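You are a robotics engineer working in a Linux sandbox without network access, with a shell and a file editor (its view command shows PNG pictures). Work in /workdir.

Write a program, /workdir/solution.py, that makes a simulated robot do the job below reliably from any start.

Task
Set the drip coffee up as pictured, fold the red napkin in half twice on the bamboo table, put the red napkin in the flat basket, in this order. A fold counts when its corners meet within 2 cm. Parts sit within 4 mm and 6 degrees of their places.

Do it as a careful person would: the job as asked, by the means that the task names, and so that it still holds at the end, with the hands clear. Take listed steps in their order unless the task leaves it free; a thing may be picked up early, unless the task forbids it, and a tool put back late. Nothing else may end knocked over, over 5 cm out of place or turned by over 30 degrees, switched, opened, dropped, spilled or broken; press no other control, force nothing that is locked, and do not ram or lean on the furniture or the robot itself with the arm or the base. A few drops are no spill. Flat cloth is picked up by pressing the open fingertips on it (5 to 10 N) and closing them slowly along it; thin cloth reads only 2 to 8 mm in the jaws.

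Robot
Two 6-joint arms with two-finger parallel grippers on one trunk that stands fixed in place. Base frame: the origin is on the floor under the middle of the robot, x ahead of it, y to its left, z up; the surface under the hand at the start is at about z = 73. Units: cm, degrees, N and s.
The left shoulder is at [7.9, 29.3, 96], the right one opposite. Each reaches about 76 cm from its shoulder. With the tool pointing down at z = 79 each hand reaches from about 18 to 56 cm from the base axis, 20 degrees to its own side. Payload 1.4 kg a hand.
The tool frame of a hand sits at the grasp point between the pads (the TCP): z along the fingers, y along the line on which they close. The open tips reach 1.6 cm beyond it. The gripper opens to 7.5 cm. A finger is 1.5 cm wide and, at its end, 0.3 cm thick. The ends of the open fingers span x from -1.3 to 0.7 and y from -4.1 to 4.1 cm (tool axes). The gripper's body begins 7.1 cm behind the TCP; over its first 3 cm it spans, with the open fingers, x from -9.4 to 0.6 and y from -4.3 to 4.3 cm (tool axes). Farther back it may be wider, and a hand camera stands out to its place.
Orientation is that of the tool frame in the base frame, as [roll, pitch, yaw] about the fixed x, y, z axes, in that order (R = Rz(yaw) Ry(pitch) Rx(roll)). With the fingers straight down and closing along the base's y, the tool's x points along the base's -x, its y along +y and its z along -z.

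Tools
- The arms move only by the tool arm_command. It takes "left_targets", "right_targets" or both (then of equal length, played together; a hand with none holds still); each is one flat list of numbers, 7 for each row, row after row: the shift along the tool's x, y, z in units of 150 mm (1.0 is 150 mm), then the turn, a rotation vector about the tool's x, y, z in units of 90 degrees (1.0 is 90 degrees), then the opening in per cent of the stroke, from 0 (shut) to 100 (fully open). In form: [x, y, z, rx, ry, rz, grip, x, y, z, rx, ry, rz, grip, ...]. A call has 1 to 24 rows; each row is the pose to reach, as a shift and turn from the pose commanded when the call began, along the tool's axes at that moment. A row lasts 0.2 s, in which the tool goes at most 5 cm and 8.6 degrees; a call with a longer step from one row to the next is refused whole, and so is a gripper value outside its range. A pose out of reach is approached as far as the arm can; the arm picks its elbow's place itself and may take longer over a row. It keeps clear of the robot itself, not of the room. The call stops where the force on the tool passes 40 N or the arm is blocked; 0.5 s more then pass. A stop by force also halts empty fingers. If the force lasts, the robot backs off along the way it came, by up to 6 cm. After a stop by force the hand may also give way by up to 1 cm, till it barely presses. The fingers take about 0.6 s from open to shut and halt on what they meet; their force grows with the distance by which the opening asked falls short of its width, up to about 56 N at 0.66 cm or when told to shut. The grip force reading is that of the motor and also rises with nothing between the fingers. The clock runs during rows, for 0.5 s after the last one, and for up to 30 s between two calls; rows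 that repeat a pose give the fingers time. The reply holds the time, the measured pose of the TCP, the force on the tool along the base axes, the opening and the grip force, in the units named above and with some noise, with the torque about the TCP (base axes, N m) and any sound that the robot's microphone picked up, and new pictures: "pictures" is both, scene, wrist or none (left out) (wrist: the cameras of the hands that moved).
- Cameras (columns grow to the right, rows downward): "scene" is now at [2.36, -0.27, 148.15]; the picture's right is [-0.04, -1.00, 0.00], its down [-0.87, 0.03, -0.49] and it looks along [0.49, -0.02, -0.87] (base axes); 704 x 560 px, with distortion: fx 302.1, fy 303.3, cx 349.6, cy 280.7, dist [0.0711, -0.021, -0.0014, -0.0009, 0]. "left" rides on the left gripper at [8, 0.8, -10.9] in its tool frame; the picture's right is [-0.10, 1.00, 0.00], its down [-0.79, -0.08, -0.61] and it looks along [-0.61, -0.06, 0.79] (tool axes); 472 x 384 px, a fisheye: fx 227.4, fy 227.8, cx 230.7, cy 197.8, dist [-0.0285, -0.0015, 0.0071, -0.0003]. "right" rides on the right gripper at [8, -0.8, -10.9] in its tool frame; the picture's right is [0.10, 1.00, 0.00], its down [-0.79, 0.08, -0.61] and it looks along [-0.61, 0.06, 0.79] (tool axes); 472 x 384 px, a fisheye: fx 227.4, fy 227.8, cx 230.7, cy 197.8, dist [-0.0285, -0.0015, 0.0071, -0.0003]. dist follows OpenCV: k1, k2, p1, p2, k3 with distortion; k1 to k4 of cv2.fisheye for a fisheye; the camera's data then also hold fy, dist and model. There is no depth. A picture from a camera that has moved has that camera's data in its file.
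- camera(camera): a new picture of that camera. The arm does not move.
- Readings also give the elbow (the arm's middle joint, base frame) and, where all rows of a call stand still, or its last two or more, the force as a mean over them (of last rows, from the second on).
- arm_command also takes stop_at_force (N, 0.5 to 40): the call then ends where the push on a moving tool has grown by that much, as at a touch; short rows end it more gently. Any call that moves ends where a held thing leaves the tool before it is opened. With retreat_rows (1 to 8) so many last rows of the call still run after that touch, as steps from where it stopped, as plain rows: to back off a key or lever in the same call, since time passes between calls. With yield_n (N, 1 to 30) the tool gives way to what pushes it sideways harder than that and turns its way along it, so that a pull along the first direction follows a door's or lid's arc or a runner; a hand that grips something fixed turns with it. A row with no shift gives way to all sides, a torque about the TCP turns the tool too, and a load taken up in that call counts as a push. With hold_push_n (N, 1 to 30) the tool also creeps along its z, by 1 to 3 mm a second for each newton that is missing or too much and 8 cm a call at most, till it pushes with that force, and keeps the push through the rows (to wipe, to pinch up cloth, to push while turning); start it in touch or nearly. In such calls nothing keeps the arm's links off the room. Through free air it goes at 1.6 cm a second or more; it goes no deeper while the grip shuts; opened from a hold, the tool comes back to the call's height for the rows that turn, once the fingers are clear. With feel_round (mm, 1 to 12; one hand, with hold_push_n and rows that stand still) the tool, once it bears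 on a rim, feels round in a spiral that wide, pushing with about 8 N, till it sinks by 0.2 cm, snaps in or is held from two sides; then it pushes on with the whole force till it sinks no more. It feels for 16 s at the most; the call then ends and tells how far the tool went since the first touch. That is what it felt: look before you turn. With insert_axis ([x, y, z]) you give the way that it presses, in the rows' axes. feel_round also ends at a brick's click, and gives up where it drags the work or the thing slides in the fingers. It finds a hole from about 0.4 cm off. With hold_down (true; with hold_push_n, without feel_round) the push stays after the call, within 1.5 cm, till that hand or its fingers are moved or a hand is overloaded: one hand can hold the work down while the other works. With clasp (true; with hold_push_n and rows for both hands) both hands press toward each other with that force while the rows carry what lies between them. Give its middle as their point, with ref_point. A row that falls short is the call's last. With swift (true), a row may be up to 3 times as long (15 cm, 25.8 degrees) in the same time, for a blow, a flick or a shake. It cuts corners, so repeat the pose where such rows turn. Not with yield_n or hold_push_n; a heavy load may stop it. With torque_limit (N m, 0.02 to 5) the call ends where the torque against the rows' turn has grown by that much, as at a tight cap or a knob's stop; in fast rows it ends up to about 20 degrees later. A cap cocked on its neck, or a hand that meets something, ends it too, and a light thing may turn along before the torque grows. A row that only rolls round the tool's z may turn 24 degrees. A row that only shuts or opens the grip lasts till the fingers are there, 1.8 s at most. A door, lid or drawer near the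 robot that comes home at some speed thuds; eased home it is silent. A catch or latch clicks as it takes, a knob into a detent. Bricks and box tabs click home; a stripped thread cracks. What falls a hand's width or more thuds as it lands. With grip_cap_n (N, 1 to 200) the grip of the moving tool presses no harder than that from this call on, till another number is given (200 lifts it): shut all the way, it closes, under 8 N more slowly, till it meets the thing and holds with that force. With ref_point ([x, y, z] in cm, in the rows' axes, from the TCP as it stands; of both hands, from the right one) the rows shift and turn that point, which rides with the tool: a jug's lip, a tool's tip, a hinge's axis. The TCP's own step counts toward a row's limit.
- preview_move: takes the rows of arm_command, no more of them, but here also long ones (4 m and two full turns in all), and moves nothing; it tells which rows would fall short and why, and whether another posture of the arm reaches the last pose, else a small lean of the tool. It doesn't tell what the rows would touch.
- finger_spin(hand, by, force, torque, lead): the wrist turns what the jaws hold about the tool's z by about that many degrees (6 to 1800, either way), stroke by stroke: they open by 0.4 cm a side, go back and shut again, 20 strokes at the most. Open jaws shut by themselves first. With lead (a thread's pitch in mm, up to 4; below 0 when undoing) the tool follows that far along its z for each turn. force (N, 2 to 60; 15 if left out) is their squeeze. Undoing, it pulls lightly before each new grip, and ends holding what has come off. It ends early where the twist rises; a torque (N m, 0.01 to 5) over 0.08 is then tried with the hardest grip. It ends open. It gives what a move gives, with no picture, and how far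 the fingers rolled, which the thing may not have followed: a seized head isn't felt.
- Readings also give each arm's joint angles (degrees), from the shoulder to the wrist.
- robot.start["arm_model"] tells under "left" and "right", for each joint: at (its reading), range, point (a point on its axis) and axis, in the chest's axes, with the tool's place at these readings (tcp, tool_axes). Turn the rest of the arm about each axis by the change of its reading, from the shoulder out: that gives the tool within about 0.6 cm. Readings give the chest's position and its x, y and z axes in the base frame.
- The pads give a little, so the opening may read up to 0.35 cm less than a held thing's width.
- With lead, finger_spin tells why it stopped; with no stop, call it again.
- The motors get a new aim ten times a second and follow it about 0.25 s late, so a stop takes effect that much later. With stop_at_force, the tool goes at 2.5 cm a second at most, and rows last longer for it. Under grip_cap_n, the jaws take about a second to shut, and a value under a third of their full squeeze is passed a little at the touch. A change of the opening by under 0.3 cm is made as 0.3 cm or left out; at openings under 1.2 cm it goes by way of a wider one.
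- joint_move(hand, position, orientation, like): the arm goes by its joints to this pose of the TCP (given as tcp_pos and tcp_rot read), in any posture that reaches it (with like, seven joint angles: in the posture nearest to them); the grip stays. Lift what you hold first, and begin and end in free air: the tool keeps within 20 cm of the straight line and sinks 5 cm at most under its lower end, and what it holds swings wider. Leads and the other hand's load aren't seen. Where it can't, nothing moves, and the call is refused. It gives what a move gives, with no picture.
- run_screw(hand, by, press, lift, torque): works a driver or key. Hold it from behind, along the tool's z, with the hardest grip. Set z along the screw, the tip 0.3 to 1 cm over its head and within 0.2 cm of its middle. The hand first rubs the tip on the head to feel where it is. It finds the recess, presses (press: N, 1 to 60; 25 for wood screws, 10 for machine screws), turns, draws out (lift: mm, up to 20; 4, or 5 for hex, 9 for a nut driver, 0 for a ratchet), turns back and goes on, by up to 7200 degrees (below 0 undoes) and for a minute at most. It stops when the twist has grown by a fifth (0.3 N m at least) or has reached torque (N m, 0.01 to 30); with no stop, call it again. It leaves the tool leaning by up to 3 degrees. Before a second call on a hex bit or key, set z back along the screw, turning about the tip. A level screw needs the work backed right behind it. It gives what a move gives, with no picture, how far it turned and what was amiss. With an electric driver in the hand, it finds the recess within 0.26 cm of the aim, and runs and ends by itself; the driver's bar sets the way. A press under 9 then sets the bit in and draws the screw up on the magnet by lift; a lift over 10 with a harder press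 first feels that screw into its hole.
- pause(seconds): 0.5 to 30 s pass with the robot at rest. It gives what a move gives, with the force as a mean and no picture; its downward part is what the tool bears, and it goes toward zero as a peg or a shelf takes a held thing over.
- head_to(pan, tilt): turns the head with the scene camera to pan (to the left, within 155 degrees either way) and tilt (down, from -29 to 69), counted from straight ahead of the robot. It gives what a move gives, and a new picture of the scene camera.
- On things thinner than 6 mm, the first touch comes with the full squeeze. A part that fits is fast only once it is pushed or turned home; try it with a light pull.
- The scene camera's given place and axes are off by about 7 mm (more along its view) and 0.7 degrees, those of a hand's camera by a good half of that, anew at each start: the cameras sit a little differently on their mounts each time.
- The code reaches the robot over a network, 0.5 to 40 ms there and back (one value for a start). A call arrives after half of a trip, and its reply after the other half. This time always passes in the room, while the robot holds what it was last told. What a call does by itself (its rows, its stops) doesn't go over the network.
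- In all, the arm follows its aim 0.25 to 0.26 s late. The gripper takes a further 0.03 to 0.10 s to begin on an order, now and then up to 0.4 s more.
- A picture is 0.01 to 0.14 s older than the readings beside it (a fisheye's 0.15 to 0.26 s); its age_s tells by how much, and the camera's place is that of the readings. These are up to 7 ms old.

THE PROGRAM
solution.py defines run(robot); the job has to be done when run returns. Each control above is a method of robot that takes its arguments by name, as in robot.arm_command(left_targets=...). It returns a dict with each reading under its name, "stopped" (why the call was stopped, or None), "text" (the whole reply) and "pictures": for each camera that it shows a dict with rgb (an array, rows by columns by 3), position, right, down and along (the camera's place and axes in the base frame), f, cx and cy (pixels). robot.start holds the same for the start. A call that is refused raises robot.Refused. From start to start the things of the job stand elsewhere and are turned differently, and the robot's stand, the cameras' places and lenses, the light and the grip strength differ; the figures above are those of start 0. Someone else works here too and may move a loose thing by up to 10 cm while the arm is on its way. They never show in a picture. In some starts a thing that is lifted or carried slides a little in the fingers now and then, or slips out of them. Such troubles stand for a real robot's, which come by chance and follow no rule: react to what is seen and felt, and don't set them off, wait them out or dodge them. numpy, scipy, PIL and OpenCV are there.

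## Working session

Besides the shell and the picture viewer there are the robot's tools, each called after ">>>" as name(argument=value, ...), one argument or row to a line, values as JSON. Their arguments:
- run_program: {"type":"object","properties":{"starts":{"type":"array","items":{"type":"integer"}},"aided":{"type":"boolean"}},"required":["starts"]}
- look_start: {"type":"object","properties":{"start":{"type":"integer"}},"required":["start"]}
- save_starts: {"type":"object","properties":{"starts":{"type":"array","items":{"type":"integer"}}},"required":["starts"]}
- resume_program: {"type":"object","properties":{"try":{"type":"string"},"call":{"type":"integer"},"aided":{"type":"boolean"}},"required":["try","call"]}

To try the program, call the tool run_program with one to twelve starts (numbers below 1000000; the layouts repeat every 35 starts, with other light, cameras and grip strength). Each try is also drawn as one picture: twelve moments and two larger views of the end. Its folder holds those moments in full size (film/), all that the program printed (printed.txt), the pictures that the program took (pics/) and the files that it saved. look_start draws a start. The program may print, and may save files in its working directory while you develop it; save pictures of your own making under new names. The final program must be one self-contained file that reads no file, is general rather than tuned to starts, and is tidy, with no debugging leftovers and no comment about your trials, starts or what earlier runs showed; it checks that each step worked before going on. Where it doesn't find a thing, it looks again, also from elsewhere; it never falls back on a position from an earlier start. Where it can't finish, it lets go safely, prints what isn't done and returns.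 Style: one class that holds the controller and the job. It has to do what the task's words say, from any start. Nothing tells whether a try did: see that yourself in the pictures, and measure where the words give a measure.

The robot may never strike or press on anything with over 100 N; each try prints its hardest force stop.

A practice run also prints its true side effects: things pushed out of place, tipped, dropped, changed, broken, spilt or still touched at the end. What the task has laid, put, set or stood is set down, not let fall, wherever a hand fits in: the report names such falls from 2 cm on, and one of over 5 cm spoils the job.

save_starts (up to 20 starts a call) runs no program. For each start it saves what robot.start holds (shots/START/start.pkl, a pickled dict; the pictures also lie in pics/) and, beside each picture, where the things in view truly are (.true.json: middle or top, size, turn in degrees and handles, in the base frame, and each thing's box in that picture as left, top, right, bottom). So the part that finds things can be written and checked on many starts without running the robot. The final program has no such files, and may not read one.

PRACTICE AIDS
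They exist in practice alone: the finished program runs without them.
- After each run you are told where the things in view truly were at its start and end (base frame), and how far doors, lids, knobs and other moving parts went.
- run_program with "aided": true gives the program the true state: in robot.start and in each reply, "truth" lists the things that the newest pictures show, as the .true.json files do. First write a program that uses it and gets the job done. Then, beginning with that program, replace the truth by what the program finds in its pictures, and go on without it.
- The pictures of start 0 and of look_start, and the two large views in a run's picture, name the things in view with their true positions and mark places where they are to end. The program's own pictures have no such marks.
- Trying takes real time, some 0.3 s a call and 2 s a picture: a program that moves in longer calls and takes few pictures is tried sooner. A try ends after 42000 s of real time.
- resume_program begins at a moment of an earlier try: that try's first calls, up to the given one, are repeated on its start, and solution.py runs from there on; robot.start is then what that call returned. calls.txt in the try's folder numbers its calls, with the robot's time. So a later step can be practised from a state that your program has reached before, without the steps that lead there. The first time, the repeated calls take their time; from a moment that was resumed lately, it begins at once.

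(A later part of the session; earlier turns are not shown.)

```bash
cd /workdir/tmp; python3 seq.py 048 F1 pinl F2 SW cap cal END | sed 's/{.*}//' | cut -c1-125
```

```text
1051  ['Done.']
   F1  #113 a  8 0-3  0.4,-1.7, 0.1 | 1-2  1.2,-0.8, 0.1
   pinl#119 a 10 0-3  0.6,-1.7, 0.1 | 1-2 -0.1,-1.0, 0.8
   F2  #147 a 11 c0  0.7,-1.3, 0.0 | c1  0.6,-1.0, 0.1 | c2  0.7, 0.3, 0.0 MAX 1.5 xy 1.5
   SW  #152 a 92 c0  0.6,-1.2, 0.0 | c1  0.6,-1.0, 0.2 | c2  0.5, 0.3, 0.0 MAX 1.5 xy 1.5
   cap #158 a 91 c0  0.7,-1.1, 0.0 | c1  0.3,-1.6, 0.2 | c2 -0.1,-0.4, 0.1 MAX 1.6 xy 1.6
   cal #161 a 91 c0  0.3,-1.2, 0.1 | c1 -0.0,-1.8, 0.2 | c2 -0.5,-0.6, 0.2 MAX 1.8 xy 1.8
   END #164 a 90 c0  0.3,-1.2, 0.1 | c1 -0.0,-1.8, 0.2 | c2 -0.4,-0.7, 0.2 MAX 1.8 xy 1.8
1053  ['Done.']
   F1  #113 a 13 0-3  0.3,-1.2, 0.1 | 1-2  0.6,-1.1, 0.1
   pinl#119 a 13 0-3  0.5,-1.2, 0.1 | 1-2  0.0,-1.1,-0.1
   F2  #147 a  8 c0  0.3,-0.1, 0.2 | c1 -1.1, 0.3, 1.3 | c2 -1.5, 1.1, 0.6 MAX 2.3 xy 2.2
   SW  #152 a 94 c0  0.2,-0.1, 0.2 | c1 -1.2, 0.4, 1.4 | c2 -1.7, 1.4, 0.6 MAX 2.5 xy 2.4
   cap #158 a 98 c0  0.3,-0.1, 0.1 | c1 -1.1, 0.2, 1.5 | c2 -3.2, 0.8, 0.4 MAX 3.6 xy 3.6
   cal #161 a 94 c0 -0.0,-0.2, 0.1 | c1 -1.1,-0.3, 1.4 | c2 -3.8, 0.6, 0.4 MAX 3.9 xy 3.8
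   END #164 a 91 c0 -0.0,-0.1, 0.2 | c1 -1.1,-0.3, 1.4 | c2 -3.6, 0.6, 0.4 MAX 3.7 xy 3.6
1058  ['the tumbler slipped out of the fingers', 'not found: tumbler', 'not found: tumbler', 'not found: tumbler', 'not found
   F1  #232 a 10 0-3  0.4,-1.4, 0.1 | 1-2  0.9,-0.6, 0.1
   pinl#238 a 10 0-3  0.6,-1.2, 0.1 | 1-2 -0.0,-0.6, 0.0
1060  ['Done.']
   F1  #117 a 10 0-3  0.3,-0.6, 0.2 | 1-2  0.4,-0.6, 0.1
   pinl#123 a 10 0-3  0.1,-0.3, 0.1 | 1-2 -0.1,-0.9, 0.0
   F2  #151 a  5 c0  0.1, 0.3, 0.1 | c1  0.2, 0.2, 0.8 | c2  0.1, 0.4, 0.8 MAX 0.9 xy 0.4
   SW  #156 a 97 c0  0.1, 0.3, 0.1 | c1  0.1, 0.2, 0.9 | c2 -0.0, 0.6, 0.8 MAX 1.0 xy 0.6
   cap #162 a102 c0  0.2, 0.3, 0.0 | c1 -0.2, 0.1, 1.2 | c2 -1.2, 0.8, 0.8 MAX 1.6 xy 1.4
   cal #165 a 89 c0  0.3, 0.3, 0.1 | c1 -0.2,-0.2, 1.1 | c2 -2.7, 1.5, 0.6 MAX 3.3 xy 3.3
   END #168 a 88 c0  0.3, 0.3, 0.1 | c1 -0.2,-0.2, 1.1 | c2 -2.7, 1.5, 0.7 MAX 3.3 xy 3.3
1061  ['the tea has been moved', 'Done.']
   F1  #121 a  3 0-3  3.4,-0.7, 0.0 | 1-2  2.7, 0.6, 0.0
   pinl#127 a  3 0-3  3.1,-1.4, 0.0 | 1-2 -0.1, 0.1, 0.9
   F2  #155 a  3 c0  2.1,-3.3, 0.0 | c1 -0.2, 1.2, 0.0 | c2 -2.1, 1.3, 0.2 MAX 6.3 xy 6.3
   SW  #160 a 97 c0  2.1,-3.3, 0.0 | c1 -0.4, 1.3, 0.0 | c2 -2.1, 1.5, 0.2 MAX 6.4 xy 6.4
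   cap #166 a112 c0  2.2,-3.5, 0.0 | c1 -0.2, 1.1, 0.0 | c2 -2.0, 1.2, 0.4 MAX 6.4 xy 6.4
   cal #169 a102 c0  1.2,-2.4, 0.2 | c1 -0.7, 1.5, 0.7 | c2 -2.3, 1.7, 0.7 MAX 5.4 xy 5.4
   END #172 a100 c0  1.3,-2.4, 0.2 | c1 -0.8, 1.5, 0.7 | c2 -2.4, 1.6, 0.7 MAX 5.4 xy 5.4
1063  ['the pot slipped out of the fingers', 'Done.']
   F1  #126 a 11 0-3  0.6,-1.2, 0.1 | 1-2  1.0,-0.2, 0.2
   pinl#132 a 14 0-3  0.5,-0.8, 0.1 | 1-2  0.1, 0.1,-0.1
   F2  #160 a  9 c0  0.6,-0.1, 0.0 | c1  0.3, 0.1, 0.1 | c2 -0.7, 1.0, 0.1 MAX 1.8 xy 1.7
   SW  #165 a 98 c0  0.6,-0.1, 0.0 | c1  0.3, 0.1, 0.1 | c2 -0.8, 1.0, 0.1 MAX 1.8 xy 1.7
   cap #171 a 99 c0  0.5,-0.1, 0.0 | c1  0.2,-0.3, 0.2 | c2 -1.7, 0.7, 0.2 MAX 2.3 xy 2.3
   cal #174 a 91 c0 -0.0,-0.1, 0.1 | c1 -0.4,-0.9, 0.3 | c2 -2.3, 0.3, 0.2 MAX 2.3 xy 2.3
   END #177 a 90 c0  0.0,-0.1, 0.1 | c1 -0.3,-0.9, 0.3 | c2 -2.2, 0.4, 0.1 MAX 2.3 xy 2.3
1070  ['the pot slipped out of the fingers', 'not found: pot, server', 'not found: pot', 'not found: pot', 'not found: pot', 
   F1  #166 a  7 0-3 -0.7,-1.3, 0.1 | 1-2 -1.0,-3.1, 0.0
   pinl#172 a  7 0-3 -0.7,-1.1, 0.1 | 1-2 -2.9,-3.2, 0.0
   F2  #200 a 13 c0 -0.6,-0.7, 0.1 | c1  2.3,-1.8, 0.7 | c2  0.2, 1.2, 0.1 MAX 3.7 xy 3.6
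   SW  #205 a 94 c0 -0.5,-0.7, 0.1 | c1  2.3,-1.8, 0.8 | c2  0.2, 1.2, 0.1 MAX 3.7 xy 3.6
   cap #211 a101 c0 -0.6,-0.7, 0.1 | c1  1.7,-2.2, 0.6 | c2 -0.3, 1.0, 0.2 MAX 3.8 xy 3.7
   cal #214 a 91 c0 -1.8,-0.3, 0.1 | c1  0.6,-1.7, 0.6 | c2 -1.2, 1.3, 0.2 MAX 3.5 xy 3.5
   END #217 a 89 c0 -1.8,-0.3, 0.1 | c1  0.7,-1.7, 0.6 | c2 -1.1, 1.3, 0.2 MAX 3.5 xy 3.5
1076  ["the napkin's corner is not where it was", 'Done.']
   F1  #117 a  6 0-3  0.8,-2.2, 0.1 | 1-2  1.3,-0.6, 0.1
   pinl#123 a  7 0-3  1.4,-2.3, 0.0 | 1-2 -0.0,-0.1, 1.3
   F2  #128 a  5 0-3  1.5,-2.2, 0.0 | 1-2  0.5, 0.1, 1.3
   pinl#134 a  5 0-3  1.5,-1.5, 0.0 | 1-2 -0.2, 0.1, 2.6
   F2  #162 a -1 c0  0.8,-0.5, 0.0 | c1  2.3,-0.9, 0.1 | c2  1.5,-0.5, 1.2 MAX 2.5 xy 2.5
   SW  #167 a 93 c0  0.8,-0.4, 0.0 | c1  2.3,-0.9, 0.2 | c2  1.5,-0.4, 1.3 MAX 2.4 xy 2.4
   cap #173 a 87 c0  0.7,-0.5, 0.0 | c1  1.9,-1.6, 0.2 | c2  0.5,-0.9, 1.5 MAX 2.5 xy 2.5
   cal #176 a 91 c0  0.2,-0.5, 0.0 | c1  1.4,-2.0, 0.2 | c2  0.3,-1.1, 1.5 MAX 2.4 xy 2.4
   END #179 a 90 c0  0.2,-0.5, 0.0 | c1  1.4,-2.0, 0.2 | c2  0.2,-1.1, 1.5 MAX 2.4 xy 2.4
1078  ['the phin does not sit in its place', 'the phin does not sit in its place', 'there is no room to handle the tea', 'the
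   F1  #191 a  9 0-3  0.4,-0.8, 0.1 | 1-2  0.6,-0.7, 0.1
   pinl#197 a 10 0-3  0.4,-0.7, 0.1 | 1-2  1.4,-0.6, 1.6
   F2  #207 a 11 0-3  0.3,-0.6, 0.1 | 1-2  0.0,-0.3, 0.0
   pinl#216 a 12 0-3  0.3,-0.5, 0.1 | 1-2 -0.1,-0.3,-0.2
   F2  #244 a 13 c0  0.2, 0.1, 0.1 | c1 -0.1, 0.4, 1.5 | c2 -0.7, 1.1, 0.6 MAX 1.6 xy 1.4
   SW  #249 a 97 c0  0.1, 0.1, 0.1 | c1 -0.2, 0.4, 1.5 | c2 -0.9, 1.1, 0.6 MAX 1.6 xy 1.4
   cap #255 a106 c0  0.2, 0.1, 0.1 | c1 -0.4, 0.1, 1.6 | c2 -3.0, 1.5, 0.6 MAX 3.6 xy 3.5
   cal #258 a101 c0 -0.1, 0.1, 0.1 | c1 -0.9,-0.1, 1.5 | c2 -4.0, 1.7, 0.3 MAX 4.4 xy 4.4
   END #261 a100 c0 -0.1, 0.1, 0.1 | c1 -0.9,-0.1, 1.5 | c2 -3.7, 1.8, 0.2 MAX 4.2 xy 4.1
1083  ['the phin slipped out of the fingers', "the fingers did not catch both of the napkin's ", "the fingers did not catch b
   F1  #148 a  7 0-3  0.5,-1.8, 0.2 | 1-2  0.7,-0.6, 0.2
   pinl#154 a  8 0-3  0.4,-1.5, 0.1 | 1-2 -0.6,-1.0,-0.4
   F2  #164 a  8 0-3  0.3,-1.4, 0.1 | 1-2  0.2,-0.2, 0.0
   pinl#170 a  9 0-3  0.3,-1.3, 0.1 | 1-2 -0.3,-0.3, 0.3
   F2  #180 a  8 0-3  0.3,-1.3, 0.1 | 1-2 -0.0,-0.2, 0.0
   pinl#186 a  8 0-3  0.2,-1.1, 0.1 | 1-2  0.0, 0.1,-0.3
   F2  #214 a  7 c0  0.3,-0.3, 0.1 | c1 -0.4, 0.3, 1.2 | c2 -0.8, 0.9, 0.7 MAX 1.7 xy 1.6
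   SW  #219 a 98 c0  0.2,-0.3, 0.1 | c1 -0.5, 0.4, 1.2 | c2 -0.9, 1.0, 0.7 MAX 1.8 xy 1.7
   cap #225 a106 c0  0.2,-0.3, 0.2 | c1 -0.5, 0.4, 1.4 | c2 -2.1, 1.5, 0.6 MAX 2.9 xy 2.9
   cal #228 a 94 c0 -0.0,-0.2, 0.4 | c1 -0.5, 0.1, 0.5 | c2 -3.0, 2.6,-1.7 MAX 4.6 xy 4.1
   END #231 a 94 c0 -0.0,-0.2, 0.4 | c1 -0.5, 0.1, 0.5 | c2 -3.1, 2.7,-1.6 MAX 4.7 xy 4.3
846  ['Done.']
   F1  #126 a 10 0-3  0.9,-1.5, 0.9 | 1-2  1.4, 0.4, 0.0
   pinl#132 a 14 0-3  1.0,-1.5, 0.8 | 1-2  0.2, 1.8, 0.2
   F2  #160 a 14 c0  1.0,-0.4, 0.2 | c1 -1.1, 0.6, 0.3 | c2 -2.0, 0.3, 0.4 MAX 3.1 xy 3.1
   SW  #165 a 99 c0  1.0,-0.4, 0.2 | c1 -1.1, 0.5, 0.5 | c2 -1.8, 0.4, 0.6 MAX 2.8 xy 2.8
   cap #171 a102 c0  1.1,-0.3, 0.2 | c1 -1.0, 0.5, 0.4 | c2 -1.6, 0.3, 0.5 MAX 2.7 xy 2.7
   cal #174 a 94 c0  0.6,-0.1, 1.0 | c1 -1.3, 0.2, 0.6 | c2 -1.8, 0.0, 0.6 MAX 2.4 xy 2.4
   END #177 a 94 c0  0.7,-0.3, 0.7 | c1 -1.3, 0.1, 0.6 | c2 -1.8, 0.0, 0.6 MAX 2.5 xy 2.5
864  ['Done.']
   F1  #133 a  8 0-3 -0.7, 0.3, 0.3 | 1-2 -0.4,-1.1, 0.2
   pinl#139 a 10 0-3 -0.6, 0.7, 0.1 | 1-2 -0.1,-1.6, 0.0
   F2  #167 a 12 c0 -0.4, 1.4, 0.0 | c1  1.2,-0.7, 0.1 | c2 -0.0, 0.4, 0.8 MAX 2.7 xy 2.7
   SW  #172 a 90 c0 -0.5, 1.5, 0.0 | c1  1.1,-0.7, 0.3 | c2 -0.2, 0.6, 0.9 MAX 2.7 xy 2.7
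   cap #178 a 97 c0 -0.5, 1.6, 0.0 | c1  0.6,-0.5, 0.4 | c2 -1.3, 0.8, 0.8 MAX 2.4 xy 2.4
   cal #181 a 91 c0 -0.4, 1.4, 0.0 | c1  0.2,-1.2, 1.0 | c2 -1.9,-0.4, 0.7 MAX 2.8 xy 2.7
   END #184 a 90 c0 -0.4, 1.4, 0.0 | c1  0.2,-1.2, 1.0 | c2 -1.9,-0.3, 0.7 MAX 2.8 xy 2.7
```

```bash
cd /workdir; grep -E '^>>|FAILED' runs/048_*/out.txt | cut -c1-200; wc -l src/*.py
```

```text
runs/048_start1051/out.txt:>> Done.
runs/048_start1053/out.txt:>> Done.
runs/048_start1058/out.txt:>> the tumbler slipped out of the fingers
runs/048_start1058/out.txt:>> not found: tumbler
runs/048_start1058/out.txt:>> not found: tumbler
runs/048_start1058/out.txt:>> not found: tumbler
runs/048_start1058/out.txt:>> not found: tumbler
runs/048_start1058/out.txt:>> not found: tumbler
runs/048_start1058/out.txt:FAILED place tumbler
runs/048_start1058/out.txt:>> the phin does not sit in its place
runs/048_start1058/out.txt:>> the phin has been moved
runs/048_start1058/out.txt:>> the phin has been moved
runs/048_start1058/out.txt:>> the phin has been moved
runs/048_start1058/out.txt:>> the phin does not sit in its place
runs/048_start1058/out.txt:>> not found: phin, press
runs/048_start1058/out.txt:FAILED place phin
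runs/048_start1058/out.txt:>> there is no room to handle the press
runs/048_start1058/out.txt:>> the press has been moved
runs/048_start1058/out.txt:>> the press has been moved
runs/048_start1058/out.txt:>> the press has been moved
runs/048_start1058/out.txt:>> the press has been moved
runs/048_start1058/out.txt:>> the press has been moved
runs/048_start1058/out.txt:FAILED place press
runs/048_start1058/out.txt:>> the tea has been moved
runs/048_start1058/out.txt:>>                                               ^^^^^^^^^^^^^^^^^^^^^^^^^^^^^^
runs/048_start1060/out.txt:>> Done.
runs/048_start1061/out.txt:>> the tea has been moved
runs/048_start1061/out.txt:>> Done.
runs/048_start1063/out.txt:>> the pot slipped out of the fingers
runs/048_start1063/out.txt:>> Done.
runs/048_start1070/out.txt:>> the pot slipped out of the fingers
runs/048_start1070/out.txt:>> not found: pot, server
runs/048_start1070/out.txt:>> not found: pot
runs/048_start1070/out.txt:>> not found: pot
runs/048_start1070/out.txt:>> not found: pot
runs/048_start1070/out.txt:>> not found: pot
runs/048_start1070/out.txt:FAILED place pot
runs/048_start1070/out.txt:>> Done.
runs/048_start1076/out.txt:>> the napkin's corner is not where it was
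runs/048_start1076/out.txt:>> Done.
runs/048_start1078/out.txt:>> the phin does not sit in its place
runs/048_start1078/out.txt:>> the phin does not sit in its place
runs/048_start1078/out.txt:>> there is no room to handle the tea
runs/048_start1078/out.txt:>> there is no room to handle the tea
runs/048_start1078/out.txt:>> there is no room to handle the tea
runs/048_start1078/out.txt:>> there is no room to handle the tea
runs/048_start1078/out.txt:>> there is no room to handle the tea
runs/048_start1078/out.txt:>> not found: tea
runs/048_start1078/out.txt:FAILED place tea
runs/048_start1078/out.txt:>> the fingers did not catch both of the napkin's layers
runs/048_start1078/out.txt:>> Done.
runs/048_start1083/out.txt:>> the phin slipped out of the fingers
runs/048_start1083/out.txt:>> the fingers did not catch both of the napkin's layers
runs/048_start1083/out.txt:>> the fingers did not catch both of the napkin's layers
runs/048_start1083/out.txt:>> Done.
runs/048_start846/out.txt:>> Done.
runs/048_start864/out.txt:>> Done.
  159 src/10_geom.py
   80 src/20_shapes.py
  233 src/30_vision.py
   88 src/35_search.py
  213 src/40_plan.py
   76 src/45_cloth.py
  355 src/50_class.py
  170 src/60_coffee.py
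  411 src/70_napkin.py
   60 src/80_run.py
 1845 total
```

```bash
cd /workdir; cat src/70_napkin.py
```

```text
    # ------------------------------------------------------------ the napkin

    def find_napkin(self):
        """Looks the table over and finds the napkin; returns its length along its yaw and its width."""
        self.survey()
        picture, eye = self.pictures['scene'], self.eye('scene')
        spots = cloth_spots(picture, eye)
        if len(spots) * PITCH ** 2 < 100:
            raise RuntimeError('not found: napkin')
        self.corners, frame = cloth_corners(spots, self.yaw)
        self.cloth, self.yaw = spots[::7], heading(frame[:2, 0])
        self.edge = self.edge or table_edge(picture, eye, frame[1, 3])
        return np.ptp(carry(invert(frame), spots)[:, :2], axis=0)

    def fit_open_napkin(self):
        for quarter in range(4):
            yaw = heading(self.corners[2:].sum(0) - self.corners[:2].sum(0)) + 90 * quarter
            self.put('napkin', flat_frame(self.cloth.mean(0), yaw), [0.5, 0.5, 0.02, 0.1, 0.1, 2])
            if self.see('scene', 'napkin'):
                self.corners = np.roll(carry(self.pose('napkin'), CORNERS), quarter, 0)
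                return
        del self.anchor['napkin']

    def spot_corner(self, hand, frame, side, within):
        """The shift that puts a frame on a corner in a hand's last picture, or None. The cloth lies toward x and side."""
        picture, eye = self.pictures[hand], self.eye(hand)
        spots = carry(invert(frame), cloth_spots(picture, eye))[:, :2] * [1, side]
        spots = spots[(abs(spots - 1.5) < within + 2).all(1)]
        if len(spots) < 40:
            return None
        corner = spots[np.argmin(spots.sum(1))]
        for axis in (0, 1):
            along = spots[abs(spots[:, 1 - axis] - corner[1 - axis] - 1.3) < 0.7]
            corner[axis] = np.quantile(along[:, axis], 0.02) if len(along) else corner[axis]
        found = frame @ shift(corner[0], side * corner[1])
        around = carry(invert(eye) @ found, [[x, side * y, 0] for x, y in itertools.product((-0.9, 0, 1), repeat=2)])
        if abs(corner).max() < within and sample(picture['clear'], project(picture, around)).min() > 0.9:
            return (found - frame)[:3, 3]
        return None

    def spot_edges(self, hand, frame, side, within):
        """Does the same by the edges that meet at the corner, which a finger may hide."""
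        spots = carry(invert(frame), cloth_spots(self.pictures[hand], self.eye(hand)))[:, :2] * [1, side]
        spots = spots[(spots < 10).all(1)]
        corner = np.quantile(spots, 0.015, axis=0) if len(spots) * PITCH ** 2 > 35 else np.full(2, np.inf)
        return frame[:3, :2] @ (corner * [1, side]) if abs(corner).max() < within else None

    def track(self, frames, doubts, side, hem=True):
        """Corrects the hands' frames on their corners; a corner not yet seen moves with the other."""
        spot = self.spot_corner if hem else self.spot_edges
        steps = {hand: spot(hand, frames[hand], side * SIDE[hand], doubt) for hand, doubt in doubts.items()}
        for (hand, step), other in zip(steps.items(), reversed(steps.values())):
            if step is not None:
                frames[hand], doubts[hand] = shift(*step) @ frames[hand], max(doubts[hand] / 2, 1.5)
            elif other is not None and doubts[hand] > 3:
                frames[hand] = shift(*other) @ frames[hand]
            else:
                doubts[hand] = min(1.5 * doubts[hand], 6)

    def lead(self, *aims, level=(), upright=10, onward=(0, 0, 0), **options):
        """Moves the hands' fingertips through spots, each hand tilted so that it has room there and a step onward."""
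        ways = {hand: [] for hand in aims[0]}
        for aim in aims:
            tools, tilts = ease(aim, self.poses(), self.tilts, level, self.tools(), 0, upright, onward)
            self.tilts.update(tilts)
            for hand, way in ways.items():
                way.append(self.reading_for(hand, tools[hand]))
        if not self.glide(ways, **options):
            for hand in ways:
                self.settle(hand)
            self.glide({hand: way[-1:] for hand, way in ways.items()}, **options)
            if self.reading['stopped'] or max(norm((tools[hand] - self.tool(hand))[:3, 3]) for hand in ways) > 3:
                raise RuntimeError('the arms did not get to where they were sent')
        return tools

    def press(self, ways, shares, force):
        """Presses open fingers down and rolls each hand until both bear, the one toward its way the more by a share."""
        rolls, steps = dict.fromkeys(ways, 0.0), dict.fromkeys(ways, 1.2)
        for tries in range(V['levels']):
            rows = {}
            for hand, roll in rolls.items():
                tips = shift(*carry(self.aim[hand], TIPS)) @ turn(2, heading(ways[hand]))
                rows[hand] = [(tips @ turn(1, roll) @ invert(tips) @ self.aim[hand], self.gap[hand])] * (5 if tries else 10)
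            self.play(rows, hold_push_n=force)
            for hand, before in rolls.items():
                miss = shares[hand] - self.lever(hand, ways[hand]) / (self.gap[hand] / 2)
                steps[hand] = max(steps[hand] * (0.6 if miss * before < 0 else 1), 0.3)
                rolls[hand] = np.sign(miss) * steps[hand] * (miss < -0.5 or miss > 0.5 and steps[hand] > 0.3)
            self.levelled(ways, rolls)
            if not any(rolls.values()):
                break
        for hand in (hand for hand, roll in rolls.items() if shares[hand] and not roll):
            self.learn(lambda x: self.on_table(hand, ways[hand], x), hand)

    def on_table(self, hand, way, x):
        """The misfit of a pressed hand whose finger toward way stands on the cloth, and the other on the table."""
        tool = self.tool(hand, x)
        roll = np.degrees(tool[2, 1]) * np.sign(tool[:3, 1] @ way)
        return np.array([(carry(tool, TIPS)[2] - TABLE - 0.05) / 0.25, (roll - 1.3) / 1.0])

    def lever(self, hand, way):
        """How far toward way from the middle of the fingertips the table bears on them."""
        push = np.array(self.reading[hand + '_force'])
        moment = 100 * np.array(self.reading[hand + '_moment']) - np.cross(self.tool(hand)[:3, :3] @ TIPS, push)
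        return moment @ np.cross(way, [0, 0, 1]) / max(push[2], 3)

    def levelled(self, *args):
        pass

    def holds_cloth(self, hand):
        return self.gap[hand] == 0 and 0.07 < self.reading[hand + '_finger_gap'] < 2.0 and not self.load(hand)

    def pinch(self, frames, facings, spots, layers, upright=10, retries=2):
        """Gathers cloth between the fingers and lifts it a little. Returns where in their frames the hands hold it.

        Each hand has a frame on a corner, with x into the cloth, and a spot in it. There its inner finger stands, while
        the outer one sweeps up the hem from the table.
        """
        def aim(hand):
            return carry(frames[hand], [spots[hand][0] - wide / 2, spots[hand][1], 0]), heading(ways[hand]) + 90 * facings[hand]

        def over(hand, z):
            (spot, yaw), (swing, lean, _) = aim(hand), self.tilts[hand]
            back = z * np.tan(np.radians(lean)) + 0.012 * lean
            return tips_pose(spot + carry(turn(2, yaw + swing), [-back, 0, z]), yaw + swing, lean, -(1 + 0.8 * layers) * facings[hand])

        def tilt(guesses):
            self.tilts.update(ease({hand: aim(hand) for hand in frames}, self.poses(), guesses, frames, self.tools(), wide, upright)[1])

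        def closing(hand, start, gap):
            pose, gap = gathering(self.aim[hand], ways[hand], start, gap, V['thick'][layers // 2], V['follow'])
            drift = V['drift'] * (layers == 2) * (0.6 + 2.4 * np.tan(np.radians(self.tilts[hand][1]))) * (start - gap) / wide
            return shift(*carry(turn(2, aim(hand)[1]), [-drift, 0, 0])) @ pose, gap

        height, wide, ways = 0.5 * layers - 0.3, V['gap1'] + V['wide4'] * (layers == 4), {hand: frame[:3, 0] for hand, frame in frames.items()}
        doubts = dict.fromkeys(frames, 4 if layers == 1 else 5)
        tilt(None)
        for hand in frames:
            self.travel(hand, over(hand, 9), gap=wide, look=True)
        for z in (height + 4, height + 1):
            self.track(frames, doubts, 1, layers < 4)
            tilt(self.tilts)
            self.glide({hand: [self.reading_for(hand, over(hand, z))] for hand in frames}, speed=2.0, look=True)
        self.anchor.pop('napkin', None)
        self.track(frames, doubts, 1, layers < 4)
        if max(doubts.values()) >= 6:
            raise RuntimeError("the napkin's corner is not where it was")
        for hand, _ in itertools.product(frames, range(2)):
            if norm((over(hand, height + 0.7) - self.tool(hand))[:2, 3]) > 0.2:
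                self.nudge(hand, over(hand, height + 0.7))
        held = {hand: spots[hand] + (carry(self.tool(hand), TIPS) - carry(over(hand, height + 0.7), TIPS)) @ frame[:3, :2]
                for hand, frame in frames.items()}
        self.press(ways, dict.fromkeys(frames, V['share'][layers // 2]), V['force'])
        self.pressed(frames, held, spots, V['force'])
        for _ in range(4):
            starts = {hand: self.reading[hand + '_finger_gap'] for hand in frames}
            shares = [*np.linspace(1, 0, int(max(starts.values()) / 0.35) + 2)[1:], 0, 0]
            if self.play({hand: [closing(hand, start, start * share) for share in shares] for hand, start in starts.items()}, look=True, hold_push_n=V['force']):
                break
        self.rise(frames, 3, 0)
        empty = {hand: frame for hand, frame in frames.items() if not self.holds_cloth(hand)}
        if empty and not retries:
            raise RuntimeError('the fingers did not catch the napkin')
        return held | self.pinch(empty, facings, spots, layers, upright, retries - 1) if empty else held

    def pressed(self, frames, held, deep, force):
        self.play({hand: [(self.aim[hand], self.gap[hand])] for hand in frames}, look=True, hold_push_n=force)

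    def near_corners(self):
        """A frame in the middle of the near side with x along the napkin, and like frames on that side's ends."""
        yaw = heading(self.corners[2:].sum(0) - self.corners[:2].sum(0))
        return flat_frame(self.corners[:2].mean(0), yaw), {hand: flat_frame(corner, yaw) for hand, corner in zip(SIDE, self.corners)}

    def align(self, tools):
        for (hand, goal), _ in itertools.product(tools.items(), range(2)):
            if abs(goal - self.tool(hand))[:3, 3].max() > 0.25:
                self.nudge(hand, goal)

    def slacken(self, frames):
        """Shifts the hands' frames toward each other, by more than the taut cloth holds the hands back."""
        way = turn(2, heading(carry(self.tool('left'), TIPS) - carry(self.tool('right'), TIPS)))[:3, 0]
        pull = np.mean([side * way @ (self.read(hand) - self.aim[hand])[:3, 3] for hand, side in SIDE.items()])
        for hand, side in SIDE.items():
            frames[hand] = shift(*side * way * (pull + V['slack']) * (pull > 0.15)) @ frames[hand]

    def open_toward(self, moves, opening):
        """Opens the fingers while each hand makes a small move."""
        shares = [*np.linspace(0, 1, int(4 + max(map(norm, moves.values()))) + 1)[1:], 1]
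        if not self.play({hand: [(shift(*move * share) @ self.aim[hand], opening * share) for share in shares] for hand, move in moves.items()}, look=True):
            self.play({hand: [(self.aim[hand], opening)] * 3 for hand in moves}, look=True)

    def rise(self, hands, height, gap=None, back=0.0):
        """Lifts hands, and draws them back along their lean by a share of the height."""
        self.glide({hand: [shift(*self.aim[hand][:2, 2] * -back * height, height) @ self.aim[hand]] for hand in hands}, gap=gap, speed=1.5, look=True)
        for hand in hands:
            self.settle(hand)

    def touch(self, aims, onward, gap=0.0, roll=0.0):
        """Presses fingertips on the cloth at spots, the hands leaning as little as lets them move onward."""
        ends = {hand: (spot + onward, yaw) for hand, (spot, yaw) in aims.items()}
        self.tilts.update(ease(ends, self.poses(), None, aims, self.tools(), 3, V['lean4'])[1])
        for z in (6, 2.2):
            poses = {}
            for hand, (spot, yaw) in aims.items():
                swing, lean, _ = self.tilts[hand]
                poses[hand] = tips_pose(spot + carry(turn(2, yaw + swing), [-z * np.tan(np.radians(lean)), 0, z]), yaw + swing, lean, roll)
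            self.glide({hand: [self.reading_for(hand, pose)] for hand, pose in poses.items()}, gap=gap, speed=2.0, look=z < 3)
        self.align(poses)
        self.play({hand: [(self.aim[hand], gap)] * 10 for hand in aims}, look=True, hold_push_n=V['force2'])

    def smooth(self, hand, corner, inset, facing):
        """Strokes a creased hem flat toward a corner, a frame with x into the cloth.

        One finger holds the cloth down while the other, a little higher, opens over the hem.
        """
        way, start, lift = corner[:3, 0], V['gap4'], V['lift4']
        spot = carry(corner, [V['behind'] - start / 2, inset, 0])
        self.touch({hand: (spot, heading(way) + 90 * facing)}, -3 * way, start, facing * np.degrees(lift / (start + 0.3)))
        gaps = np.minimum(np.arange(start + 0.4, V['behind'] + V['past'] + 0.8, 0.4), V['behind'] + V['past'])
        self.play({hand: [gathering(self.aim[hand], way, start, gap, -lift, V['follow4']) for gap in gaps]}, look=True, hold_push_n=V['force2'])

    def slide(self, aims, way):
        """Presses shut fingers on the napkin and draws it over the table."""
        self.touch(aims, way)
        self.glide({hand: [shift(*way) @ self.aim[hand]] for hand in aims}, speed=0.8, hold_push_n=V['force2'])
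        self.rise(aims, 8)
        self.corners += way

    def draw_back(self, facings, width):
        """Slides the napkin away from the table's edge and the trunk until there is room to pinch its near hem."""
        start = self.near_corners()[0]
        way = start[:3, 0] * (max(self.edge + V['room1'], V['near1']) - self.corners[:2, 0].min())
        if way[0] > 1.5:
            self.anchor.pop('napkin', None)
            for hand, pose in ease(line_aims(start, 11, 12, width + 4, facings), self.poses())[0].items():
                self.travel(hand, pose, gap=0)
            self.slide(line_aims(start, 13, 0, width, facings), way)

    def first_fold(self):
        """Lifts the napkin by its near corners, lays its lower half down and the upper half back on it."""
        def aims(frame, x, z):
            return line_aims(frame, x, z, width, facings)

        def over(x, z):
            return {hand: (carry(frame, [V['hold1'][hand == 'right'] + x, held[hand][1] + V['bias1'][hand == 'right'], z]), heading(site[:2, 0]) + 90)
                    for hand, frame in ends.items()}

        self.fit_open_napkin()
        self.draw_back({'left': -0.5, 'right': 0.5}, 22)
        facings, site = {'left': 1, 'right': 1}, strip_site(self.poses(), self.edge, self.corners[:, 1].max())
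        start, frames = self.near_corners()
        lean = ease(line_aims(site, 4, 3, 27.5, facings), self.poses(), None, SIDE)[1]['left'][1]
        spots = {hand: (V['deep1'], SIDE[hand] * inset) for hand, inset in zip(SIDE, V['inset1'])}
        held = self.pinch(frames, facings, spots, 1, np.clip(lean - 5, 10, V['up1']))
        width, hang = norm(self.corners[0] - self.corners[1]) + held['left'][1] - held['right'][1], SQUARE - 2.6
        self.lead(aims(start, 4, 6), aims(start, 7, 17), aims(start, 9, hang + 2), speed=2.0, look=True)
        self.lead(*(aims(blend(start @ shift(9), site @ shift(-2), share), 0, hang + 2) for share in (0.25, 0.5, 0.75, 1)), speed=2.0, look=True)
        self.lead(aims(site, 3.5, hang - 3), aims(site, 10, hang - 10), aims(site, 17, hang - 17), speed=1.5, look=True)
        ends = {hand: site @ shift(y=-SIDE[hand] * SQUARE / 2) for hand in SIDE}
        doubts = dict.fromkeys(SIDE, 6)
        for x, z in (*V['way1'], (0, V['low1'])):
            self.track(ends, doubts, 1)
            self.lead(over(x, z), level=SIDE if z < 5 else (), speed=1.5, look=True)
        self.slacken(ends)
        self.align(self.lead(over(0, V['low1']), level=SIDE, speed=1.0))
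        self.open_toward(dict.fromkeys(SIDE, -site[:3, 0] * V['fore1']), V['open1'])
        self.retire(SIDE, 6, ['right'])
        self.park('right')
        self.yaw = heading(site[:2, 1])
        self.flatten({'left': ends['right'] @ turn(2, 90)})

    def flatten(self, frames):
        """Strokes along the crease that the first fold's pinch has left at the strip's near corner."""
        doubts = {'left': 4}
        for z in (9, 5):
            spot = carry(frames['left'], [3, -1.5, z])
            self.travel('left', ease({'left': (spot, heading(frames['left'][:2, 0]) - 90)}, self.poses(), None, SIDE, self.tools())[0]['left'], gap=5, look=True)
            self.track(frames, doubts, 1)
        self.smooth('left', frames['left'], -V['inset4'], -1)
        self.rise(['left'], 7)

    def take_open_corner(self, frame):
        """Pinches the strip's two loose layers. Where they stand across the jaws and keep them open, it lays them flat again."""
        frames = {'left': frame}
        held = self.pinch(frames, {'left': -1}, {'left': (V['deep2'], -V['inset2'][0])}, 2, V['up2'][0])
        if self.reading['left_finger_gap'] < V['wedge']:
            return held
        self.open_toward({'left': -frame[:3, 0] * V['fore1']}, V['open1'])
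        self.rise(['left'], 6)
        self.flatten(frames)
        raise RuntimeError("the fingers did not catch both of the napkin's layers")

    def second_fold(self):
        """Lifts the strip's near end over to its far end."""
        def over(x, z, hands=SIDE):
            return {hand: (carry(ends[hand], [V['land'] - x, V['wide2'] * (hand == 'right') - held[hand][1] - V['out2'], z]),
                           heading(start[:2, 0]) + 90 * facings[hand]) for hand in hands}

        facings = {'left': -1, 'right': 1}
        self.draw_back({'left': -0.5}, 0)
        start, frames = self.near_corners()
        held = self.take_open_corner(frames['left'])
        self.go('left', tips_pose([*carry(self.tool('left'), TIPS)[:2], TABLE + V['wait2']], heading(start[:2, 0]) - 90, V['lean2']), speed=2.0)
        held |= self.pinch({'right': frames['right']}, facings, {'right': (V['deep2'], V['inset2'][1])}, 2, V['up2'][1])
        back = max(self.corners[2:, 0].mean() - max(V['far'], self.edge + 18), 0)
        ends = dict.fromkeys(SIDE, flat_frame(self.corners[3] - back * start[:3, 0], heading(start[:2, 0]) + 180))
        way = start[:3, 0]
        doubts, style = {'left': 7}, dict(level=['left'], upright=V['up3'], onward=way * V['fore2'])
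        self.lead(over(V['land'] - 24.8, 6), speed=1.5, look=True)
        self.lead(over(V['land'] - 20.8, 10), over(V['land'] - 14.3, 11), **style, speed=1.5, look=True)
        for x, z in (*V['way2'], (0, V['low2'])):
            self.track(ends, doubts, -1)
            ends['right'] = ends['left']
            self.lead(over(x, z), **style, speed=1.5, look=True)
        self.slacken(ends)
        self.align(self.lead(over(0, V['low2'], ['right']), **style, speed=1.5, look=True))
        self.open_toward({'right': way * V['fore2']}, V['open2'])
        self.retire(['right'], 7)
        self.align(self.lead(over(0, V['low4'], ['left']), **{**style, 'upright': V['up4']}, speed=1.5, look=True))
        self.open_toward({'left': way * V['fore4'] + [0, 0, V['rise4']]}, V['open4'])
        self.rise(['left'], 6)
        self.smooth('left', ends['left'], V['inset4'], 1)
        self.retire(['left'], 7)

    def fold(self):
        """Folds the napkin until its outline is that of four layers."""
        for _ in range(3):
            length, width = self.find_napkin()
            if max(length, width) < 21:
                return
            if length < 26 or 21 < width < 26:
                break
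            (self.first_fold if width > 21 else self.second_fold)()
        raise RuntimeError('the napkin does not lie fit for folding')

    def retire(self, hands, height, leaving=None):
        """Takes hands up off the cloth, and then those that are leaving toward their own sides."""
        self.rise(hands, height, back=0.5)
        aims = {}
        for hand in hands if leaving is None else leaving:
            spot, yaw = carry(self.tool(hand), TIPS), heading(-self.tool(hand)[:2, 0])
            aims[hand] = np.array([0.55 * spot[0] + 16, spot[1] - V['aside'] * SIDE[hand], TABLE + 17]), 0.6 * yaw
        if aims:
            self.lead(aims)

    def swivel(self, start, end):
        """Slides and turns the folded napkin from one frame to another under the left hand's open fingertips."""
        def way(yaw, z=0.0):
            frames = (blend(start, end, share) for share in np.linspace(0, 1, 5))
            return [tips_pose(carry(frame, [0, 0, z]), heading(frame[:2, 0]) + yaw, V['lean5']) for frame in frames]

        poses, gap = self.poses(), V['gap5']
        yaw = min(range(-180, 180, 10), key=lambda yaw: sum(norm(strains('left', pose, gap, poses)) + 0.01 * abs(joints('left', pose)[5]) for pose in way(yaw)))
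        self.travel('left', way(yaw, 7)[0], gap=gap, look=True)
        self.go('left', way(yaw, 2.5)[0], speed=2.0)
        for share in np.linspace(0, 1, V['stages'] + 1)[1:]:
            self.press({'left': self.tool('left')[:3, 1] * [1, 1, 0]}, {'left': 0}, V['force5'])
            before = blend(start, end, share - 1 / V['stages'])
            steps = (blend(start, end, share - rest / V['stages']) for rest in (0.5, 0))
            self.go('left', *(step @ invert(before) @ self.tool('left') for step in steps), speed=V['speed5'], look=True, hold_push_n=V['force5'])
        self.retire(['left'], 7)
        self.yaw += 0.8 * untwist(invert(start) @ end)[5]

    def lane(self):
        """How far ahead the folded napkin passes between the table's edge and the server."""
        nearest = carry(self.pose('server'), [[x, y, 0] for x in (-6.4, 6.4) for y in (-4.7, 4.7)])[:, 0].min() - 2
        return max(min(self.pose('basket')[0, 3], nearest - V['lane'], 45), self.edge + 10)

    def line_up(self):
        """Brings the folded napkin into its lane, within the right hand's reach and with its last fold ahead."""
        x = self.lane()
        for _ in range(3):
            start = flat_frame(self.cloth.mean(0), self.yaw)
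            end = flat_frame([x, max(30 - np.sqrt(49 ** 2 - (x - 6) ** 2), -5)], V['yaw5'])
            if norm((end - start)[:3, 3]) < 5 and abs(untwist(invert(start) @ end)[5]) < 25:
                return
            self.swivel(start, end)
            self.find_napkin()

    def draw_into_basket(self):
        """Draws the folded napkin by the middle of its last fold over the table and the basket's rim."""
        def trail(frame, x, z):
            return {'right': (carry(frame, [x, 0, z]), heading(frame[:2, 0]) + 90)}

        spine, ends = self.near_corners()
        spot = (V['deep3'], norm(self.corners[0] - self.corners[1]) / 2 + 0.5)
        self.pinch({'right': ends['right']}, {'right': -1}, {'right': spot}, 4)
        start, basket = flat_frame(carry(self.tool('right'), TIPS), heading(spine[:2, 0]) + 180), self.pose('basket')
        end = flat_frame(basket[:3, 3], (heading(basket[:2, 0]) + 45) % 90 - 135)
        gate = flat_frame([self.lane(), min(end[1, 3] + V['gate'], start[1, 3] - 3)], -90)
        across = carry(invert(end), gate[:3, 3])[1]
        rim = flat_frame(carry(end, [-10, 0.3 * across, 0]), heading(end[:2, 0]) - 1.5 * across)
        end = end @ shift(y=-0.1 * across)
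        self.lead(trail(start, 2, V['high4']), trail(gate, 0, V['high4']), trail(rim, 0, V['high5']), speed=V['speed3'], look=True)
        self.lead(trail(end, -2, V['high5']), trail(end, V['end3'] - 0.7, V['high5'] - 2.5), speed=V['speed3'], look=True)
        self.align(self.lead(trail(end, V['end3'], V['low3']), level=['right'], speed=1.0, look=True))
        self.open_toward({'right': end[:3, 0] * V['fore3']}, V['open3'])
        self.rise(['right'], 8)
        self.yaw = heading(end[:2, 0]) + 180

    def share_in_basket(self):
        self.find_napkin()
        return np.mean(abs(carry(invert(self.pose('basket')), self.cloth)[:, :2]).max(1) < 11)

    def stow(self):
        if self.share_in_basket() < 0.1:
            self.line_up()
            self.draw_into_basket()
        if self.share_in_basket() < 0.9:
            raise RuntimeError('the napkin does not lie in the basket')
```

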